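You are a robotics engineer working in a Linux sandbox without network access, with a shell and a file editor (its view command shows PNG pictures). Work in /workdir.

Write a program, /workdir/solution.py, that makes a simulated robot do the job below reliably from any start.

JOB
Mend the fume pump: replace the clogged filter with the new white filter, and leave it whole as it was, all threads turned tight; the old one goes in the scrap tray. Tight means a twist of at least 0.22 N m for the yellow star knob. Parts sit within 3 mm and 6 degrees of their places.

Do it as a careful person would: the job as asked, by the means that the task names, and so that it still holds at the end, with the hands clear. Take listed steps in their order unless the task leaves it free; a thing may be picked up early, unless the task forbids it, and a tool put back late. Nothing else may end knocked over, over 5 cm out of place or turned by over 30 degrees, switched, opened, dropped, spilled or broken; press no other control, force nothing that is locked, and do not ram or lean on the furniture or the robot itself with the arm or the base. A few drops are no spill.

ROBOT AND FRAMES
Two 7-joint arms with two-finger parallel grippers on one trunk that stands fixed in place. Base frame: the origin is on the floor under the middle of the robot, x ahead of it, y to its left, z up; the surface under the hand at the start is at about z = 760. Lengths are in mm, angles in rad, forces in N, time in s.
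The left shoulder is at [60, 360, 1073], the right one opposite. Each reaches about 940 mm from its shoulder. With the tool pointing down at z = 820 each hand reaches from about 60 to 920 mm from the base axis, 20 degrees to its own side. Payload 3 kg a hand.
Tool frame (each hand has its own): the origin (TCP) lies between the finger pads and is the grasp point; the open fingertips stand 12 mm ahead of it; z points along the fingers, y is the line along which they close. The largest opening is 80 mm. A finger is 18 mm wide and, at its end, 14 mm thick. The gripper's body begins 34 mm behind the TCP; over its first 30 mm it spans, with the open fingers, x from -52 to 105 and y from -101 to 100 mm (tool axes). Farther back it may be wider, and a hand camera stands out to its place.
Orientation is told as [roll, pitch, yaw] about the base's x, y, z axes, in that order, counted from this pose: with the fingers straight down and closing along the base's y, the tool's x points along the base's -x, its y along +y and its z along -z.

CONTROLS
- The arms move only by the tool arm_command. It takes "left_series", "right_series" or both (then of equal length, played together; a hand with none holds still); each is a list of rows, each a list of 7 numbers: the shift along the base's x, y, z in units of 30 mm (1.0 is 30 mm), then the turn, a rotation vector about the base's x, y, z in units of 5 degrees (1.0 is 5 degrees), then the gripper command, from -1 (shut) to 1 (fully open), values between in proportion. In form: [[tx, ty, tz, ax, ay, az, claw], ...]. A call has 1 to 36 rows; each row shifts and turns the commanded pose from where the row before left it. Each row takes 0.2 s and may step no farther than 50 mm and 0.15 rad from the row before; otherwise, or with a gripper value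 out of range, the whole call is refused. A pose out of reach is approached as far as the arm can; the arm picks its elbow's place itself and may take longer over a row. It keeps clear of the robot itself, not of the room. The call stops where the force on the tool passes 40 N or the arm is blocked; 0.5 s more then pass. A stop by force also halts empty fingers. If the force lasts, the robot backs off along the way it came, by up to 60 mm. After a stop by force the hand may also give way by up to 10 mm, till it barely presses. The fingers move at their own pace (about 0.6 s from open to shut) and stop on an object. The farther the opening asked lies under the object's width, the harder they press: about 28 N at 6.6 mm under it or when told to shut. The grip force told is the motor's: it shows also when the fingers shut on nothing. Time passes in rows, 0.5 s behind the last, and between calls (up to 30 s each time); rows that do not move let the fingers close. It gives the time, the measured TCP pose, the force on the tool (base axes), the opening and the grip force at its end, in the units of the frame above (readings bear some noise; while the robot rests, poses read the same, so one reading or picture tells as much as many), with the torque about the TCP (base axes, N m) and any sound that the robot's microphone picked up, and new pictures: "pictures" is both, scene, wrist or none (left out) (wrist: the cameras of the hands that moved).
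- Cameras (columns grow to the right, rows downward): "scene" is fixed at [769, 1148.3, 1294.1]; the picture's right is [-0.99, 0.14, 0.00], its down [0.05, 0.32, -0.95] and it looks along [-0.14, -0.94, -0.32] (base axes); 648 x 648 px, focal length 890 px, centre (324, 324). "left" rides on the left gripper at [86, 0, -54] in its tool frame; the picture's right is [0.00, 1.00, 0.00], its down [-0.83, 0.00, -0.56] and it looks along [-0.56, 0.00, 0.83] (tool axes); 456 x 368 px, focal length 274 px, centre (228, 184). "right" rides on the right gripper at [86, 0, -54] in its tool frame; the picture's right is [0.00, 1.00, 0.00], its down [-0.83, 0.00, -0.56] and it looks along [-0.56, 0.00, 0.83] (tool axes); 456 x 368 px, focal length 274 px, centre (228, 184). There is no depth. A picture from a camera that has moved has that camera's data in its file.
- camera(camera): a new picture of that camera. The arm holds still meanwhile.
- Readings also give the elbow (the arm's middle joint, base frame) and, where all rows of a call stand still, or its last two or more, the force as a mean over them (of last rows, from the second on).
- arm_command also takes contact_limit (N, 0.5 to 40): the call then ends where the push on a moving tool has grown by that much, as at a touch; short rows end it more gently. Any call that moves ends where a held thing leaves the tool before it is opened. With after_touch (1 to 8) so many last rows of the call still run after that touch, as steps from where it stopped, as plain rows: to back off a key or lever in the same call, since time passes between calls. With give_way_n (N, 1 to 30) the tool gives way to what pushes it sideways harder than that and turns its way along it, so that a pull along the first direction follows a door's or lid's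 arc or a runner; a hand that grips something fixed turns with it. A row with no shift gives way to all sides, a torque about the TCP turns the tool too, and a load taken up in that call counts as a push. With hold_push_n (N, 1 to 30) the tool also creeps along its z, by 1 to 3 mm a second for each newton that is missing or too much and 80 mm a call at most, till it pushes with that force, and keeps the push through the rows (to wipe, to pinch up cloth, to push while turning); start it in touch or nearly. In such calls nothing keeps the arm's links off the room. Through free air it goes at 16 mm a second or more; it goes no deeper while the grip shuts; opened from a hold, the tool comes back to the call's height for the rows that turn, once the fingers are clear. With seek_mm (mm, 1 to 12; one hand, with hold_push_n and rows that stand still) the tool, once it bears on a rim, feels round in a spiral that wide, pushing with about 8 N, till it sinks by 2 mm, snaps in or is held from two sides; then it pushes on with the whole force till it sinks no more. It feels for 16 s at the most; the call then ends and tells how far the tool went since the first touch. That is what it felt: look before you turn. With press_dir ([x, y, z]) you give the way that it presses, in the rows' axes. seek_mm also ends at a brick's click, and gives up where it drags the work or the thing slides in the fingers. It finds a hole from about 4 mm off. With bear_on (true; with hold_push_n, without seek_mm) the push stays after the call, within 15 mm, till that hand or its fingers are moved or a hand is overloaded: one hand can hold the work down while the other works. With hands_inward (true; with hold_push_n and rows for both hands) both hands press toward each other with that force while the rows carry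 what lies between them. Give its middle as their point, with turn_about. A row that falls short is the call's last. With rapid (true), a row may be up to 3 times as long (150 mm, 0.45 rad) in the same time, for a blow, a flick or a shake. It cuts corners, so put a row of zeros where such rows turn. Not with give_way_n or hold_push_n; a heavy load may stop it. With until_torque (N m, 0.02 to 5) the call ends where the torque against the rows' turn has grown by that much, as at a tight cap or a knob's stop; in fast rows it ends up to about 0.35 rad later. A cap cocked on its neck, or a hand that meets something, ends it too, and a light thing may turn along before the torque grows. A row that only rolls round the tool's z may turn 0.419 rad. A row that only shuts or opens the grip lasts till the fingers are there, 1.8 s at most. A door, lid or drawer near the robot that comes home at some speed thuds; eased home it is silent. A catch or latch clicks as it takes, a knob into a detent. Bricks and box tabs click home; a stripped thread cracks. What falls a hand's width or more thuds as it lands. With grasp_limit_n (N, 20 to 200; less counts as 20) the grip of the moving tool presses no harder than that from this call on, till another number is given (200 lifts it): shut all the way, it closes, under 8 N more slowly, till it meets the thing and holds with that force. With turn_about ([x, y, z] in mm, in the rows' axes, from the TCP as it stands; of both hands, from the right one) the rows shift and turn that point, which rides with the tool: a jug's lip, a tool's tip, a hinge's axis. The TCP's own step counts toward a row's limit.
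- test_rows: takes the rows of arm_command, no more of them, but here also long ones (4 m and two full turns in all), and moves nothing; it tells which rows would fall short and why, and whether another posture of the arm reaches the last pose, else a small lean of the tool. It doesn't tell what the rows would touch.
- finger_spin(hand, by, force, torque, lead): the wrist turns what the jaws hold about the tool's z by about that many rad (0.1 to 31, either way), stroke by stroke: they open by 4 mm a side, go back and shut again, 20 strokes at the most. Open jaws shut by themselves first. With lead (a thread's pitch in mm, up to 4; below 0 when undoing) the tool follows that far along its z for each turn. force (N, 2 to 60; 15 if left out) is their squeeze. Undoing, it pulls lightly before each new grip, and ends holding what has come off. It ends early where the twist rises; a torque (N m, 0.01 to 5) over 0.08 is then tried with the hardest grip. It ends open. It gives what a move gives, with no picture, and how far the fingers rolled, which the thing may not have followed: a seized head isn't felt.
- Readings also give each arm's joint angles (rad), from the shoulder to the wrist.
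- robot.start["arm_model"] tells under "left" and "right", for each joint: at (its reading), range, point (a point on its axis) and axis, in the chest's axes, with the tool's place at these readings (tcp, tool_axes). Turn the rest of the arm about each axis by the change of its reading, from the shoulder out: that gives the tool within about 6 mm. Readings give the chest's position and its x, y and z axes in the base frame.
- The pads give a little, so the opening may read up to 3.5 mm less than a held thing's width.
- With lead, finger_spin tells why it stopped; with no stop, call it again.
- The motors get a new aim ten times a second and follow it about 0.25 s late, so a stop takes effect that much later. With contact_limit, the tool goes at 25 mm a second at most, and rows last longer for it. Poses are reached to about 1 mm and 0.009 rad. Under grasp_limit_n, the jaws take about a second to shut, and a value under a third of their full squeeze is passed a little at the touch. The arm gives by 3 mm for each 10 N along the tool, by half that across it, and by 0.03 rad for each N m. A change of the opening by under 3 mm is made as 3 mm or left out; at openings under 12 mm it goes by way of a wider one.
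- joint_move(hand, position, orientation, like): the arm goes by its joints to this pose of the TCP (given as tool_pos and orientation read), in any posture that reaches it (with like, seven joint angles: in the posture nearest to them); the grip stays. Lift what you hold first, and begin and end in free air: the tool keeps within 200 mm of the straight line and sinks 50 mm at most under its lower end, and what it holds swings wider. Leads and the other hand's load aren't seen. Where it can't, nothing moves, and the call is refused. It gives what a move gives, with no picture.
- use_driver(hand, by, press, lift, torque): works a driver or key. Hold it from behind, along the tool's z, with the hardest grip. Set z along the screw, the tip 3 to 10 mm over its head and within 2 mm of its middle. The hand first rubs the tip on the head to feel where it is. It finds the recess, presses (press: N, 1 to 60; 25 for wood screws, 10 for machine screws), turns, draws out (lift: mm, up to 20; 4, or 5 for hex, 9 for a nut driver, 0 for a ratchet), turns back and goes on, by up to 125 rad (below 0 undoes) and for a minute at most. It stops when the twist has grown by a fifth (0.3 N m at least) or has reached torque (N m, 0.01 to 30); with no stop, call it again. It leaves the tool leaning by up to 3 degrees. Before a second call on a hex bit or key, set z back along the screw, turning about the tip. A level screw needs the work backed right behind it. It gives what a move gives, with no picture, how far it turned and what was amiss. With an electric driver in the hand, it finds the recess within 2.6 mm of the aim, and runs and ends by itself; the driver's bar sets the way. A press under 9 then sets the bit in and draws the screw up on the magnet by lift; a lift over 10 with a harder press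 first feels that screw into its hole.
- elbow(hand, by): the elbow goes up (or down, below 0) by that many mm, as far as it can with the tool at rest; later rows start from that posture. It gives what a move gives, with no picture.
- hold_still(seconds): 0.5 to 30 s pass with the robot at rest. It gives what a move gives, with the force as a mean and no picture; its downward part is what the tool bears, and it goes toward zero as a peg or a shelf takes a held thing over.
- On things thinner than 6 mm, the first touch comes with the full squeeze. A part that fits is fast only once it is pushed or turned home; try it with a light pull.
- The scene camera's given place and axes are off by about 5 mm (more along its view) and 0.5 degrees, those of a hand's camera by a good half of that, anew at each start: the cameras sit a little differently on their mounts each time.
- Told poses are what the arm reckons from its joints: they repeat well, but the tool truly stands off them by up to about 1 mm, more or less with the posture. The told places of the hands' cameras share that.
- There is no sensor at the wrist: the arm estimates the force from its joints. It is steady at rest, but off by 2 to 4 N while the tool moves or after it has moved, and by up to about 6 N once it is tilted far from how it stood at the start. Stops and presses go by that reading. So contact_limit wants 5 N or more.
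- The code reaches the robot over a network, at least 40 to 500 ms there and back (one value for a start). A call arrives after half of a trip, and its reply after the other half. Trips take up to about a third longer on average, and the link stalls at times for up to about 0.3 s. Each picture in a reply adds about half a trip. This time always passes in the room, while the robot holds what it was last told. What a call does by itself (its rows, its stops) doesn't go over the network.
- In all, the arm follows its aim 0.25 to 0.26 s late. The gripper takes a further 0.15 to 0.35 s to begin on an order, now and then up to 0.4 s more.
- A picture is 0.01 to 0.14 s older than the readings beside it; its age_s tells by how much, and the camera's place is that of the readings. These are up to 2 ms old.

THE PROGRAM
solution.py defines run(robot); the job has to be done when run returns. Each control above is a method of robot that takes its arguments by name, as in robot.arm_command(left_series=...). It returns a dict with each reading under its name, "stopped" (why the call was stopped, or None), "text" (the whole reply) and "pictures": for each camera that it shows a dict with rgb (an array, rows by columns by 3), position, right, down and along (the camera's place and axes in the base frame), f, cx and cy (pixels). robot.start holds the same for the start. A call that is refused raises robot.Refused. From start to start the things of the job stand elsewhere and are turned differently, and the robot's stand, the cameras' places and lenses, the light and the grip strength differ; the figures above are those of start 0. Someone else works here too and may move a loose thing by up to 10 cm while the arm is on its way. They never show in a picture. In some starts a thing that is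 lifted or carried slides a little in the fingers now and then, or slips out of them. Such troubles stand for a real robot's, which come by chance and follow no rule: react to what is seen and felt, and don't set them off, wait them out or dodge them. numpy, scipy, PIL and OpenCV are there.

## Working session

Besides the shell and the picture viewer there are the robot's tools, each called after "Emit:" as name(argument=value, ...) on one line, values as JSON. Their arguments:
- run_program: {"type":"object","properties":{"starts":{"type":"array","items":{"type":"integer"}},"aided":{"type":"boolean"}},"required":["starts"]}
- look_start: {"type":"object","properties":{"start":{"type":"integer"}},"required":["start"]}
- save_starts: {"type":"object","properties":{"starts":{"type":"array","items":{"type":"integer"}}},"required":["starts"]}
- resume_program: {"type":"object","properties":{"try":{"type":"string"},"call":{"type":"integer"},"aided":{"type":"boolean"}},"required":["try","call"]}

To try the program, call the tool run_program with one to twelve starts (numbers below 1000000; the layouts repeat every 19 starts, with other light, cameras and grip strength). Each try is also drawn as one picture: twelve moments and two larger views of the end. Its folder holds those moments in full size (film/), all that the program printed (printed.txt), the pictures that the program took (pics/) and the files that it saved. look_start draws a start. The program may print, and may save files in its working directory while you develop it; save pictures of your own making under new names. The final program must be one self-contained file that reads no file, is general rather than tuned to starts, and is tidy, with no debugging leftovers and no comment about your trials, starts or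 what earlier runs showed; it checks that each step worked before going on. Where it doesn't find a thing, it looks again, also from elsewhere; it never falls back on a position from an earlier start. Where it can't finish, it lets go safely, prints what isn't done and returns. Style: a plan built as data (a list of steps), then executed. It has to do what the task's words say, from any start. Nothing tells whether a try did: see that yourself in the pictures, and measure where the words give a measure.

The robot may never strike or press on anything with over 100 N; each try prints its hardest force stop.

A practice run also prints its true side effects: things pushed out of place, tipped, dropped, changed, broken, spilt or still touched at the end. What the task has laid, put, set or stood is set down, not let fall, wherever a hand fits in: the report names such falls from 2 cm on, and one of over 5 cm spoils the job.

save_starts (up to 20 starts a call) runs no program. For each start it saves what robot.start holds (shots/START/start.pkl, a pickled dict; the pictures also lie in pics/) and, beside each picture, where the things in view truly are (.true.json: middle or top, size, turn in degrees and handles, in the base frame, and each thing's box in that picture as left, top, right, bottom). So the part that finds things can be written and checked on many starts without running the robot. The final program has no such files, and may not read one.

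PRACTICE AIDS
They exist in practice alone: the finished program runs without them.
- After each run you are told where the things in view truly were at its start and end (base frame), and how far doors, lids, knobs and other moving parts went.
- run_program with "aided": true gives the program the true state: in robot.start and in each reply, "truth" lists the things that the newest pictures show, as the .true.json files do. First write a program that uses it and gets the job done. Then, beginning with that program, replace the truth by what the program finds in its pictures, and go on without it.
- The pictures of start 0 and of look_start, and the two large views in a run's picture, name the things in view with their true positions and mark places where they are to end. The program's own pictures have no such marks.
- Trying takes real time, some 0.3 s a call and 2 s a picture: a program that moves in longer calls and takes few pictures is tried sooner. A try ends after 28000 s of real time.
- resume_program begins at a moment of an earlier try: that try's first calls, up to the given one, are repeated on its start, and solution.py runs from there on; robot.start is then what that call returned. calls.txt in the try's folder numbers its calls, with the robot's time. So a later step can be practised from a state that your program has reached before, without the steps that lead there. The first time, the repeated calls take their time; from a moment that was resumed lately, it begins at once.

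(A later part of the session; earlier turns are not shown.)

```bash
cd /workdir/dev; ls -la; cat p1_vision.py
```

```text
total 304
drwxr-xr-x 2 agent agent  4096 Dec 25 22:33 .
drwxr-xr-x 8 agent agent  4096 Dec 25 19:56 ..
-rwxr-xr-x 1 agent agent   278 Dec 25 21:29 build.sh
-rw-r--r-- 1 agent agent 52006 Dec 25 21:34 clean.py
-rw-r--r-- 1 agent agent  1077 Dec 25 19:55 e1.py
-rw-r--r-- 1 agent agent   440 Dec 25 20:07 e2.py
-rw-r--r-- 1 agent agent  4206 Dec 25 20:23 e3.py
-rw-r--r-- 1 agent agent  2237 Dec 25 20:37 e4.py
-rw-r--r-- 1 agent agent  1645 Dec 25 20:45 e5.py
-rw-r--r-- 1 agent agent  2919 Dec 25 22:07 e6.py
-rw-r--r-- 1 agent agent  3409 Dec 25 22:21 e7.py
-rwxr-xr-x 1 agent agent   402 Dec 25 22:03 lg.sh
-rw-r--r-- 1 agent agent  3875 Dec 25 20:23 lib0.py
-rw-r--r-- 1 agent agent  5458 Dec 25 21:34 mock.py
-rw-r--r-- 1 agent agent   623 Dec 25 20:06 mont.py
-rw-r--r-- 1 agent agent 24183 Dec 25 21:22 p1_old.py
-rw-r--r-- 1 agent agent 21827 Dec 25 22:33 p1_vision.py
-rw-r--r-- 1 agent agent  8458 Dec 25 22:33 p2_motion.py
-rw-r--r-- 1 agent agent  6845 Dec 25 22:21 p2_v1.py
-rw-r--r-- 1 agent agent 23308 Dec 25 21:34 p3_job.py
-rw-r--r-- 1 agent agent 23308 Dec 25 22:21 p3_v1.py
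-rw-r--r-- 1 agent agent  3610 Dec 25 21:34 p9_dev.py
-rw-r--r-- 1 agent agent   686 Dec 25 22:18 pk.py
-rw-r--r-- 1 agent agent   267 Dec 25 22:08 run0.py
-rw-r--r-- 1 agent agent  2352 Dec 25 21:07 t1.py
-rw-r--r-- 1 agent agent  1543 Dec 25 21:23 t10.py
-rw-r--r-- 1 agent agent   653 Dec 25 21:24 t11.py
-rw-r--r-- 1 agent agent   351 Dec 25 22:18 t12.py
-rw-r--r-- 1 agent agent   791 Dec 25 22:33 t13.py
-rw-r--r-- 1 agent agent   282 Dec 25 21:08 t2.py
-rw-r--r-- 1 agent agent   847 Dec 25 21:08 t3.py
-rw-r--r-- 1 agent agent  1422 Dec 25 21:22 t4.py
-rw-r--r-- 1 agent agent   632 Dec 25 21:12 t5.py
-rw-r--r-- 1 agent agent  1613 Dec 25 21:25 t6.py
-rw-r--r-- 1 agent agent   526 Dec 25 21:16 t7.py
-rw-r--r-- 1 agent agent   767 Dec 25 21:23 t8.py
-rw-r--r-- 1 agent agent   772 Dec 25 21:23 t9.py
-rw-r--r-- 1 agent agent  1362 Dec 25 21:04 util.py
-rw-r--r-- 1 agent agent  1410 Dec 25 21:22 vt.py
"""Mend the fume pump: swap the clogged filter for the new one and close the pump again.

Lengths are in mm, angles in degrees, forces in N and torques in N m.  Every thing is found
in the hand cameras by fitting its outline to the picture.  The job is the list PLAN at the end.
"""
import copy
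from collections import namedtuple
from dataclasses import dataclass, replace

import cv2
import numpy as np
from scipy.ndimage import map_coordinates
from scipy.optimize import least_squares
from scipy.spatial.transform import Rotation

BENCH = 760.0
UP = np.array([0.0, 0.0, 1.0])


# ---------------------------------------------------------------- geometry

def turn(axis, degrees):
    return Rotation.from_rotvec(degrees * np.asarray(axis, float), degrees=True).as_matrix()


def unit(v):
    return v / np.maximum(np.linalg.norm(v, axis=-1, keepdims=True), 1e-9)


def wrap(angle, period=360.0):
    return (angle + period / 2) % period - period / 2


def at_height(xy, z):
    return np.array([xy[0], xy[1], z], float)


def apart(a, b):
    """The distance of two places as seen from above."""
    return np.linalg.norm(np.asarray(a)[..., :2] - np.asarray(b)[..., :2], axis=-1)


def grid(*axes):
    return np.stack(np.meshgrid(*axes, indexing="ij"), -1).reshape(-1, len(axes)).astype(float)


@dataclass
class Pose:
    """A frame: R holds its axes as columns, p is its origin."""
    R: np.ndarray
    p: np.ndarray

    def __matmul__(self, other):
        return Pose(self.R @ other.R, self.R @ other.p + self.p)

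    def inverse(self):
        return Pose(self.R.T, -self.R.T @ self.p)

    def place(self, points):
        return np.asarray(points, float) @ self.R.T + self.p

    def local(self, points):
        return (np.asarray(points, float) - self.p) @ self.R

    def shifted(self, by):
        return Pose(self.R, self.p + by)

    @property
    def tilt(self):
        return np.degrees(np.arccos(np.clip(self.R[2, 2], -1, 1)))

    @property
    def heading(self):
        return np.degrees(np.arctan2(self.R[1, 0], self.R[0, 0]))


def upright(xy, z, heading=0.0):
    return Pose(turn(UP, heading), at_height(xy, z))


# ---------------------------------------------------------------- the things

# Points on a thing's edges.  The sign is 1 where its tone falls outwards, 0 where it may also rise.
Edges = namedtuple("Edges", "points tangents outward sign")


def joined(pieces):
    return Edges(*map(np.concatenate, zip(*pieces)))


def only(edges, keep):
    return Edges(*(column[keep] for column in edges))


def circle(radius, height, count, centre=(0, 0), sign=1):
    phi = np.linspace(0, 2 * np.pi, count, endpoint=False)
    outward = np.stack([np.cos(phi), np.sin(phi), 0 * phi], 1)
    return Edges(at_height(centre, height) + radius * outward, np.cross(UP, outward), outward, np.full(count, sign))


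def rectangle(x0, x1, y0, y1, height, count=14):
    corners = np.array([(x0, y0, height), (x1, y0, height), (x1, y1, height), (x0, y1, height)], float)
    sides = np.roll(corners, -1, 0) - corners
    points = corners[:, None] + np.linspace(0.08, 0.92, count)[:, None] * sides[:, None]
    tangents = np.repeat(unit(sides), count, 0)
    return Edges(points.reshape(-1, 3), tangents, np.cross(tangents, UP), np.ones(4 * count))


class Pump:
    """Its frame lies on the bench under the stud, with y along the housing."""
    name, tone, height, radius = "fume pump", "not red", 151.0, 55.0
    top, pitch = 55.7, 1.0
    core = (("yellow", grid((-12, -28, 4), (78, 56, 99), (top,))),
            ("red", np.r_[grid((20, 38), (55, 75, 95), (top,)), grid((-42, 42), (-34, 34), (top,))]))
    solid = np.r_[grid(np.linspace(-52, 52, 11), np.linspace(-55, 129, 19), (top,)), circle(40, 66, 24).points]
    stud = grid((0,), (0,), np.linspace(66, height, 10))

    def outline(self, eye):
        """The label, the four screws and the near side of the base ring."""
        screws = [circle(2.6, self.top, 10, xy) for xy in grid((-42, 42), (-45, 105))]
        ring = circle(38.9, self.top, 80)
        near = np.sum((eye - ring.points) * ring.outward, 1) > 5
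        return joined([rectangle(-34.3, 9.9, 49.6, 105.9, self.top), only(ring, near), *screws])


class Tray:
    name, tone, height, radius = "scrap tray", "yellow", 20.0, 60.0
    floor = 2.0
    core = (("yellow", grid((0, -32, -16, 16, 32), (0, -40, -20, 20, 40), (height,))),)
    solid = rectangle(-43.5, 43.5, -52.5, 52.5, height).points

    def outline(self, eye):
        """The foot of the walls that face the eye, and the rim of the others."""
        rim, foot = rectangle(-43.5, 43.5, -52.5, 52.5, self.height), rectangle(-43.5, 43.5, -52.5, 52.5, 0)
        near = np.sum((eye - rim.points) * rim.outward, 1) > 0
        return joined([only(rim, ~near), only(foot, near)])


@dataclass(frozen=True)
class Drum:
    """A piece of a part: a cylinder about the part's axis, or a six-lobed star."""
    radius: float
    low: float
    high: float
    lobe: float = 0.0
    glass: bool = False

    def reach(self, points):
        return self.radius + self.lobe * np.cos(6 * np.arctan2(points[..., 1], points[..., 0]))

    def contains(self, points, margin):
        return (np.hypot(points[..., 0], points[..., 1]) < self.reach(points) - margin) \
            & (points[..., 2] > self.low + margin) & (points[..., 2] < self.high - margin)

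    def outline(self, eye):
        radial = circle(1, 0, 60 if self.lobe else 40).points
        rim = self.reach(radial)[:, None] * radial
        tangents = unit(np.roll(rim, -1, 0) - np.roll(rim, 1, 0))
        outward = np.cross(tangents, UP)
        facing = np.sum((eye - rim) * outward, 1)
        pieces = []
        for height, end in ((self.low, -1), (self.high, 1)):
            side_seen, end_seen = facing > 0, end * (eye[2] - height) > 0
            edges = Edges(rim + height * UP, tangents, outward + end * UP, 1 - (side_seen & end_seen | self.glass))
            pieces.append(only(edges, side_seen & (end < 0) if self.glass else side_seen | end_seen))
        heights = np.arange(self.low + 2, self.high - 1.5, 3.5)[:, None]
        for i in np.flatnonzero(facing * np.roll(facing, -1) < 0):
            j = (i + 1) % len(rim)
            flank = rim[i] + (rim[j] - rim[i]) * facing[i] / (facing[i] - facing[j])
            pieces.append(Edges(flank + heights * UP, UP + 0 * heights, outward[i] + 0 * heights,
                                np.full(len(heights), 1 - self.glass)))
        return joined(pieces)


@dataclass(frozen=True, eq=False)
class Part:
    """A part of the stack on the stud.  Its frame lies at its foot; it is held by its second drum."""
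    name: str
    tone: str            # the picture channel in which it stands out
    drums: tuple
    bore: float          # radius of the hole in its top
    seat: float          # height of its foot over the bench when it sits on the pump
    grip_height: float   # of the tool point over its foot
    grip_width: float
    leans: tuple         # of the tool, in order of preference

    @property
    def height(self):
        return self.drums[-1].high

    @property
    def radius(self):
        return max(drum.radius + drum.lobe for drum in self.drums)

    @property
    def core(self):
        drum = self.drums[1]
        heights = np.linspace(drum.high, drum.low, 5)[[1, 3]]
        return ((self.tone, np.concatenate([circle(0.7 * (drum.radius - drum.lobe), z, 6).points for z in heights])),)

    @property
    def solid(self):
        return np.concatenate([circle(drum.radius + drum.lobe, z, 20).points for drum in self.drums
                               for z in np.linspace(drum.low, drum.high, 2 + int(drum.high - drum.low) // 15)])

    def blocks(self, points, margin):
        return np.any([drum.contains(points, margin) for drum in self.drums if not drum.glass], 0)

    def outline(self, eye):
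        edges = joined([drum.outline(eye) for drum in self.drums])
        rays = unit(eye - edges.points)[:, None] * np.arange(0.7, 50, 0.7)[:, None]
        hidden = self.blocks(edges.points[:, None] + rays, 0.2).any(1) \
            | self.blocks(edges.points + (0.5, 0.5, 0) * edges.outward, -0.1)
        on_itself = self.blocks((edges.points + 0.5 * edges.outward)[:, None] - rays, 0).any(1)
        edges = edges._replace(sign=edges.sign * ~on_itself * (self.tone != "metal"))
        edges = only(edges, ~hidden & ((edges.sign > 0) | (self.tone != "yellow")))
        if self.bore and eye[2] > self.height + 5:
            return joined([edges, circle(self.bore, self.height, 16, sign=int(self.tone == "metal"))])
        return edges


PUMP, TRAY = Pump(), Tray()
FILTER_DRUMS = (Drum(25.7, 0, 2.5), Drum(25, 2.5, 40.8), Drum(25.7, 40.8, 43.3))
KNOB = Part("yellow star knob", "yellow", (Drum(8.3, 0, 11), Drum(15.3, 11, 21.4, lobe=2.2)), 0, 141, 17, 32, (0, 15))
COVER = Part("clear cover", "dark", (Drum(35.3, 0, 65, glass=True), Drum(13.4, 63.8, 80.5)), 3.8, 60, 81, 27, (0, 15))
DISC = Part("clamp disc", "metal", (Drum(21.6, 0, 3), Drum(9.25, 3, 13.7)), 3.85, 110, 16.5, 18, (0, 15))
OLD = Part("clogged filter", "dark", FILTER_DRUMS, 13.7, 66, 47, 51, (30,))
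NEW = replace(OLD, name="white filter")


# ---------------------------------------------------------------- pictures

EDGE_FLOOR = {"yellow": 0.06, "not red": 0.025, "dark": 0.01, "metal": 0.01}


def sample(image, uv):
    """Bilinear values of a one-channel image at pixel places (..., 2)."""
    return map_coordinates(image, [uv[..., 1] - 0.5, uv[..., 0] - 0.5], order=1, mode="nearest")


def pick(image, uv):
    """Nearest values of an image at pixel places; places outside get those of the border."""
    rows, columns = image.shape[:2]
    return image[np.clip(uv[..., 1], 0, rows - 1).astype(int), np.clip(uv[..., 0], 0, columns - 1).astype(int)]


def slope(image):
    soft = cv2.GaussianBlur(image, (0, 0), 1.0)
    return np.dstack([cv2.Sobel(soft, cv2.CV_32F, 1, 0), cv2.Sobel(soft, cv2.CV_32F, 0, 1)]) / 8


class View:
    """One picture of a hand camera, with the tool's pose at that moment.

    The mount holds three shifts and three turns by which the camera stands off its told pose.
    """

    def __init__(self, picture, tool, gap, mount):
        self.focal, self.centre = float(picture["f"]), np.array([picture["cx"], picture["cy"]], float)
        axes = np.column_stack([picture[key] for key in ("right", "down", "along")]).astype(float)
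        self.told = Pose(Rotation.from_matrix(axes).as_matrix(), np.array(picture["position"], float))
        self.tool, self.eye = tool, self.mounted(mount)
        self.split_colours(cv2.GaussianBlur(np.asarray(picture["rgb"], np.float32), (0, 0), 0.7))
        self.clear = np.pad(np.ones(np.subtract(self.grey.shape, 4), np.uint8), 2)
        for side in (-1, 1):
            for xs, ys, zs in (((-10, 10), (-1, 16), (-7.5, 13)), ((-12, 12), (4, 17), (-10, -4)),
                               ((-12, 12), (6, 28), (-36, -9))):
                self.blank(tool.place(grid(xs, side * (gap / 2 + np.array(ys)), zs)))

    def split_colours(self, rgb):
        """Makes channels that tell the things apart whatever the light and the colour cast."""
        white = np.median(rgb[rgb.sum(2) >= np.percentile(rgb.sum(2), 85)], axis=0)
        rgb = rgb / np.clip(white / white.mean(), 0.88, 1.12) / max(white.mean(), 120)
        r, g, b = np.moveaxis(rgb, 2, 0)
        total, self.grey = r + g + b + 0.12, rgb.mean(2)
        yellow = np.clip(3 * (np.minimum(r, 1.3 * g) - b - np.maximum(r - 1.6 * g, 0)) / total, 0, 1)
        self.tones = {"yellow": yellow, "not red": g - r, "dark": -np.sqrt(self.grey + 0.05), "metal": -self.grey}
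        self.slopes = {name: slope(tone) for name, tone in self.tones.items()}
        self.colours = {"yellow": yellow > 0.35, "red": r - 1.15 * np.maximum(g, b) > 0.04 * total,
                        "dark": self.grey < 0.5, "metal": (rgb.std(2) < 0.03 * total) & (self.grey > 0.12)}

    def mounted(self, mount):
        return self.told @ Pose(Rotation.from_rotvec(mount[3:], degrees=True).as_matrix(), mount[:3])

    def blank(self, points):
        cv2.fillConvexPoly(self.clear, cv2.convexHull(self.project(points).astype(np.int32)), 0)

    def past(self, parts):
        """This view without the pixels that the parts (a dict of their poses) hide."""
        view = copy.copy(self)
        view.clear = self.clear.copy()
        for part, pose in parts.items():
            for drum in part.drums:
                if not drum.glass:
                    rims = [circle(drum.radius + drum.lobe + 1.5, z, 16).points for z in (drum.low, drum.high)]
                    view.blank(pose.place(np.concatenate(rims)))
        return view

    def project(self, points, eye=None):
        seen = (eye or self.eye).local(points)
        return self.centre + self.focal * seen[..., :2] / np.maximum(seen[..., 2:], 1.0)

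    def on_level(self, uv, z):
        """The places at height z that these pixels show."""
        rays = np.c_[(uv - self.centre) / self.focal, np.ones(len(uv))] @ self.eye.R.T
        return self.eye.p + rays * (z - self.eye.p[2]) / np.minimum(rays[:, 2:], -1e-3)

    def outline(self, thing, pose):
        """A thing's edges in the picture: their points in its frame, pixels, outward normals and signs."""
        edges = thing.outline(pose.local(self.eye.p))
        uv, ahead, outside = (self.project(pose.place(edges.points + 0.1 * step))
                              for step in (0, edges.tangents, edges.outward))
        normal = unit(ahead - uv)[:, ::-1] * (1, -1)
        normal[np.sum(normal * (outside - uv), 1) < 0] *= -1
        return edges.points, uv, normal, edges.sign

    def match(self, thing, pose, reach):
        """Pairs a thing's outline with the picture's edges within so many pixels.

        Gives the paired points, their pixels, normals and weights, and the share of the outline that fits.
        """
        points, uv, normal, sign = self.outline(thing, pose)
        offsets = np.arange(-reach - 1, reach + 1.01, 0.5)
        profile = sample(self.tones[thing.tone], uv[:, None] + offsets[:, None] * normal[:, None])
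        fall = profile[:, :-2] - profile[:, 2:]
        fall = np.where(sign[:, None] > 0, fall, np.abs(fall))
        before, here, after, offsets = fall[:, :-2], fall[:, 1:-1], fall[:, 2:], offsets[2:-2]
        peak = (here >= before) & (here > after) & (here > EDGE_FLOOR[thing.tone])
        best = np.arange(len(uv)), np.argmax(peak * np.sqrt(np.abs(here)) * np.exp(-(offsets / reach) ** 2), 1)
        offset = offsets[best[1]] + 0.25 * (before - after)[best] / np.minimum(before - 2 * here + after, -1e-6)[best]
        weight = (0.6 + 0.4 * sign) * pick(self.clear, uv)
        found = peak[best] & (weight > 0)
        share = weight[found & (np.abs(offset) < 1.1)].sum() / max(weight.sum(), 0.3 * len(uv))
        return (points[found], (uv + offset[:, None] * normal)[found], normal[found], weight[found]), share

    def misses(self, pairs, pose, eye=None):
        points, uv, normal, weight = pairs
        return weight * np.sum((self.project(pose.place(points), eye) - uv) * normal, 1)


# ---------------------------------------------------------------- finding things

def settle(misses, unknowns):
    """Least squares in which far misses (pixels) count little and each unknown is held near 0 +- 1."""
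    def residuals(x):
        miss = misses(x)
        return np.r_[np.sign(miss) * np.sqrt(0.5 * np.log1p((miss / 0.6) ** 2)), x]

    return least_squares(residuals, unknowns, max_nfev=20).x


def fit(view, thing, start, spread, axes):
    """Fits a thing's outline; spread tells how far it may shift along and turn about the axes."""
    pivot, unknowns, pose = start.place(0.8 * thing.height * UP), np.zeros(6), start

    def posed(unknowns):
        change = unknowns * spread
        R = Rotation.from_rotvec(axes @ change[3:], degrees=True).as_matrix()
        return Pose(R @ start.R, R @ (start.p - pivot) + pivot + axes @ change[:3])

    for reach in (5, 3, 2):
        pairs, _ = view.match(thing, pose, reach)
        unknowns = settle(lambda x: view.misses(pairs, posed(x)), unknowns)
        pose = posed(unknowns)
    return pose


def coloured(view, thing, pose, shifts):
    """Those shifts of a pose at which the picture has the thing's colours."""
    for colour, points in thing.core:
        uv = view.project(pose.place(points) + shifts[:, None])
        shown = pick(view.clear, uv) > 0
        shifts = shifts[(pick(view.colours[colour], uv) & shown).sum(1) > 0.75 * np.maximum(shown.sum(1), 2)]
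    return shifts


def rate(view, thing, pose, shifts):
    """How well the picture's edges show the thing at each shift of a pose, from 0 to 1."""
    points, _, normal, sign = view.outline(thing, pose.shifted(shifts.mean(0)))
    uv = view.project(pose.place(points) + shifts[:, None])
    slopes = pick(view.slopes[thing.tone], uv)
    fall = -np.sum(slopes * normal, 2)
    fall = np.where(sign > 0, np.maximum(fall, 0), np.abs(fall))
    merit = fall / (fall + EDGE_FLOOR[thing.tone]) * (fall / (np.linalg.norm(slopes, axis=2) + 1e-6)) ** 4
    weight = (0.6 + 0.4 * sign) * pick(view.clear, uv)
    return np.sum(merit * weight, 1) / np.maximum(weight.sum(1), 0.3 * len(points))


def best_of(view, thing, guesses, spread, axes=np.eye(3)):
    """The best fitting pose near any of the guesses (pairs of a pose and its shifts), and its rating."""
    rated = []
    for pose, shifts in guesses:
        shifts = coloured(view, thing, pose, shifts)
        tiles = np.round(shifts / 60)
        for tile in np.unique(tiles, axis=0):
            some = shifts[(tiles == tile).all(1)]
            ratings = rate(view, thing, pose, some)
            rated.append((ratings.max(), pose.shifted(some[ratings.argmax()])))
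    best = (None, 0.0)
    for _, guess in sorted(rated, key=lambda pair: -pair[0])[:4]:
        pose = fit(view, thing, guess, spread, axes)
        rating = (view.match(thing, pose, 2)[1] + rate(view, thing, pose, np.zeros((1, 3)))[0]) / 2
        best = max(best, (pose, rating), key=lambda pair: pair[1])
    return best


def headings(thing):
    """The headings at which a standing thing looks different."""
    return {PUMP: range(0, 360, 4), TRAY: range(0, 180, 6), KNOB: range(0, 60, 12)}.get(thing, (0,))


def seek_near(view, thing, pose, radius=10):
    """Looks for a thing close to where it should be."""
    steps = np.arange(-radius, radius + 0.1, 1.0)
    turns = headings(thing) if thing is KNOB else (0,)
    guesses = [(pose @ upright((0, 0), 0, angle), grid(steps, steps, (0,))) for angle in turns]
    return best_of(view, thing, guesses, (5, 5, 0, 0, 0, 5 * (len(headings(thing)) > 1)))


def seek_wide(view, thing, rests, allowed):
    """Looks for a thing at rest in any of the ways given (poses over the origin), wherever it is allowed."""
    colour, points = thing.core[0]
    pixels = 2 * np.argwhere((view.colours[colour] * view.clear)[::2, ::2])[:, ::-1] + 0.5
    guesses = []
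    for rest in rests:
        anchor = rest.place(points[0])
        shifts = view.on_level(pixels, anchor[2]) - anchor
        guesses.append((rest, shifts[allowed(rest.p + shifts) & (apart(anchor + shifts, view.eye.p) < 550)]))
    return best_of(view, thing, guesses, (8, 8, 0, 0, 0, 8 * (len(rests) > 1)))


def seek_held(view, part, expected):
    """Looks for a part between the fingers.  It may have slid down; it has tipped only if that is plain to see."""
    closing, axis = view.tool.R[:, 1], expected.R[:, 2]
    axes = np.column_stack([np.cross(closing, axis), closing, axis])
    spin, drops = 5 * (part is KNOB), np.arange(-14, 2.1, 0.8)
    level = best_of(view, part, [(expected, drops[:, None] * axis)], (0.5, 0.3, 1, 0.2, 0.3, spin), axes)
    shifts = grid(np.arange(-8, 8.1, 0.8), (0,), drops) @ axes.T
    guesses = [(Pose(turn(closing, tip), view.tool.p) @ expected.shifted(-view.tool.p), shifts)
               for tip in range(-36, 37, 3)]
    tipped = best_of(view, part, guesses, (2, 0.3, 1, 0.3, 2, spin), axes)
    return tipped if tipped[1] > level[1] + 0.08 else level


def calibrate(views, sightings):
    """The camera's mount and the pump's pose that agree best with its sightings from several sides."""
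    spread = np.array([3, 3, 3, 0.35, 0.35, 0.35, 20, 20, 20])
    origin = np.r_[np.zeros(6), sightings[0].p[:2], sightings[0].heading]
    pairs = [view.match(PUMP, pose, 2)[0] for view, pose in zip(views, sightings)]

    def solution(unknowns):
        x = origin + spread * unknowns
        return x[:6], upright(x[6:8], BENCH, x[8])

    def misses(unknowns):
        mount, pump = solution(unknowns)
        return np.concatenate([view.misses(some, pump, view.mounted(mount)) for view, some in zip(views, pairs)])

    unknowns = least_squares(lambda x: np.r_[misses(x), x], np.zeros(9)).x
    for reach in (3, 2):
        mount, pump = solution(settle(misses, unknowns))
        for view in views:
            view.eye = view.mounted(mount)
        pairs = [view.match(PUMP, pump, reach)[0] for view in views]
    return solution(settle(misses, unknowns))


def free_bench(view):
    """Places on the bench, each with its distance to the nearest thing or edge."""
    step, size = 5.0, 200
    steps = step * (np.arange(size) - size / 2)
    places = grid(steps, steps, (0,)) + at_height(view.eye.p, BENCH)
    even = cv2.GaussianBlur(view.grey, (0, 0), 1.0)
    bare = (even > 0.55) & (np.linalg.norm(slope(even), axis=2) < 0.012) & ~view.colours["yellow"]
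    bare = pick(bare * view.clear, view.project(places)).reshape(size, size)
    _, labels, sizes, _ = cv2.connectedComponentsWithStats(bare.astype(np.uint8), connectivity=4)
    bench = labels == 1 + sizes[1:, cv2.CC_STAT_AREA].argmax()
    return places, step * cv2.distanceTransform(bench.astype(np.uint8), cv2.DIST_L2, 5).ravel()
```

```bash
cd /workdir/dev; cat p2_motion.py
```

```text
# ---------------------------------------------------------------- the arms

class Trouble(Exception):
    """Something has gone wrong that is worth another try."""


POINTING_DOWN = np.diag([-1.0, 1.0, -1.0])
CAMERA = np.array([86.0, 0.0, -54.0])
HAND_BODY = np.array([(-52, -101, -200), (105, 101, -34)])
SHOULDER_SPAN, ARM_SPAN, WRIST_SPAN = 88.0, 711.0, 207.0


@dataclass
class Stance:
    """How the tool stands: its point, its yaw, and its lean about the line along which it closes."""
    p: np.ndarray
    yaw: float
    lean: float

    @property
    def pose(self):
        return Pose(turn(UP, self.yaw) @ turn((0, -1, 0), self.lean) @ POINTING_DOWN, self.p)

    def raised(self, by):
        return replace(self, p=self.p + by * UP)

    def at_least(self, z):
        return self.raised(max(z - self.p[2], 0))

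    def towards(self, goal, step):
        """Stances on the straight way to a goal, one for each row."""
        count = max(1, int(np.ceil(max(np.linalg.norm(goal.p - self.p) / step,
                                       np.hypot(goal.yaw - self.yaw, goal.lean - self.lean) / 7.5))))
        return [Stance(*row) for row in zip(*(np.linspace(a, b, count + 1)[1:] for a, b in
                                              ((self.p, goal.p), (self.yaw, goal.yaw), (self.lean, goal.lean))))]

    def clearance(self, points, gap):
        """How near the hand comes to any of the points when it goes down to this stance."""
        fingers = np.array([(-12, -gap / 2 - 18, -34), (12, gap / 2 + 18, 12)])
        local = np.concatenate([self.raised(z).pose.local(points) for z in (0, 15, 30, 45, 60)])
        return min(np.linalg.norm(local - np.clip(local, *box), axis=1).min() for box in (HAND_BODY, fingers))


class Arm:
    def __init__(self, robot, side):
        self.robot, self.side, self.readings = robot, side, robot.start
        self.sense = 1 if side == "right" else -1
        self.shoulder = np.array([60.0, -360.0 * self.sense, 1073.0])
        self.home = Stance(np.array([430.0, -480.0 * self.sense, 1090.0]), 0.0, 0.0)
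        self.aim = self.tool   # the commanded pose, from which the next row counts
        self.opening = 80.0
        self.mount = np.zeros(6)
        self.held = None       # the part between the fingers
        self.in_hand = None    # its pose in the tool's frame

    def read(self, name):
        return np.array(self.readings[f"{self.side}_{name}"], float)

    @property
    def tool(self):
        return Pose(Rotation.from_euler("xyz", self.read("orientation")).as_matrix() @ POINTING_DOWN,
                    self.read("tool_pos"))

    @property
    def stance(self):
        """The stance aimed at; the wrist joint tells which whole turn the yaw is in."""
        _, pitch, yaw = Rotation.from_matrix(self.aim.R @ POINTING_DOWN).as_euler("xyz", degrees=True)
        rough = self.bearing(self.aim.p) + self.sense * (12 - np.degrees(self.read("joint angles")[6]))
        return Stance(self.aim.p, rough + wrap(yaw - rough), -pitch)

    @property
    def load(self):
        """The pose of the held part."""
        return self.tool @ self.in_hand

    def bearing(self, place):
        return np.degrees(np.arctan2(place[1] - self.shoulder[1], place[0] - self.shoulder[0]))

    def yaws(self, place):
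        """The yaws that the wrist allows over a place, in rising order."""
        return np.sort(self.bearing(place) + self.sense * np.arange(-70, 171, 10))

    def within_reach(self, stance):
        """The stance itself if the arm reaches it, else the nearest one towards the shoulder."""
        wrist = stance.p - WRIST_SPAN * stance.pose.R[:, 2] - self.shoulder
        excess = np.hypot(*wrist[:2]) - SHOULDER_SPAN - np.sqrt(ARM_SPAN ** 2 - wrist[2] ** 2)
        return replace(stance, p=stance.p - max(excess, 0) * unit(at_height(wrist, 0)))

    def reaches(self, *stances):
        return all(apart(self.within_reach(stance).p, stance.p) < 0.01 for stance in stances)

    def watching(self, place, z, yaw=None, lean=0.0, slant=24.0):
        """A stance at height z whose camera sees a place at that slant, or the nearest one in reach."""
        stance = Stance(at_height(place, z), self.bearing(place) if yaw is None else yaw, lean)
        camera = stance.pose.place(CAMERA)
        ahead = (camera[2] - place[2]) * np.tan(np.radians(slant)) * turn(UP, stance.yaw)[:, 0]
        return self.within_reach(replace(stance, p=stance.p + at_height(place - camera - ahead, 0)))

    def carrying(self, place, yaw):
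        """The stance in which the held part stands upright with its foot at a place."""
        axis, height = self.in_hand.R[:, 2], self.held.drums[1].low
        stance = Stance(place + height * UP, yaw, np.degrees(np.arctan2(-axis[0], -axis[2])))
        stance.p -= stance.pose.R @ self.in_hand.place(height * UP)
        return stance

    def send(self, poses, pictures="none", **options):
        """Makes one call that goes through the poses, one a row."""
        start, goal = self.aim, poses[-1]
        rows = [[*(b.p - a.p) / 30, *Rotation.from_matrix(b.R @ a.R.T).as_rotvec(degrees=True) / 5, self.opening / 40 - 1]
                for a, b in zip([start, *poses], poses)]
        try:
            self.readings = self.robot.arm_command(**{f"{self.side}_series": np.array(rows).tolist()},
                                                   pictures=pictures, **options)
        except self.robot.Refused as refusal:
            raise Trouble(f"the robot refused a move ({refusal})") from refusal
        self.aim = goal
        if self.stopped and "contact_limit" in options:
            way = unit(goal.p - start.p)
            self.aim = Pose(goal.R, start.p + way * (way @ (self.tool.p - start.p)))
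        if self.stopped and "contact_limit" not in options or options.keys() & {"give_way_n", "hold_push_n"} \
                or np.linalg.norm(self.aim.p - self.tool.p) > 6:
            self.aim = self.tool
        if self.has_lost_hold():
            raise Trouble(f"the {self.held.name} has slipped out of the fingers")

    @property
    def stopped(self):
        return self.readings["stopped"]

    def has_lost_hold(self):
        return self.held is not None and (self.read("finger_gap") < self.held.grip_width - 7
                                          or "left the tool" in (self.stopped or ""))

    def play(self, stances, **options):
        """Goes through the stances, one a row, unless the robot stops on the way."""
        for first in range(0, len(stances), 36):
            self.send([stance.pose for stance in stances[first:first + 36]], **options)
            if self.stopped:
                break

    def move(self, *goals):
        """Goes through free air by way of the goals."""
        path = [self.stance]
        for goal in goals:
            path += path[-1].towards(goal, 35 if self.held else 40) + [goal]
        path = [self.within_reach(stance) for stance in path[1:-1]]
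        self.play(path)
        if self.stopped or np.linalg.norm(self.tool.p - path[-1].p) > 6:
            raise Trouble(f"the {self.side} hand did not get through")

    def feel(self, z, beyond=0.0, force=7.0, step=4.0):
        """Goes slowly to height z and so far beyond it, but only up to a firm touch.  Tells whether it got to z."""
        sense = np.sign(z - self.aim.p[2])
        for _ in range(5):
            start, before = self.stance, self.tool.p[2]
            self.play(start.towards(start.raised(z + sense * beyond - start.p[2]), step), contact_limit=force)
            if sense * (z - self.tool.p[2]) < 2.5:
                return True
            if sense * (self.tool.p[2] - before) < 1.5:
                break
        return False

    def twist(self, by, start=None, **options):
        """Turns about the upright through the tool point.  Gives the angle that it got round."""
        start = start or self.stance
        start, rate = (replace(start, lean=0.0), 23) if abs(start.lean) < 1.5 else (start, 7.5)
        angles = np.linspace(0, by, 1 + int(np.ceil(abs(by) / rate)))
        self.play([replace(start, yaw=start.yaw + angle) for angle in angles], **options)
        return self.stance.yaw - start.yaw

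    def jaws(self, opening):
        self.opening = min(opening, 80.0)
        self.send([self.aim])

    def look(self):
        self.send([self.aim], pictures="wrist")
        return View(self.readings["pictures"][self.side], self.tool, self.read("finger_gap"), self.mount)
```

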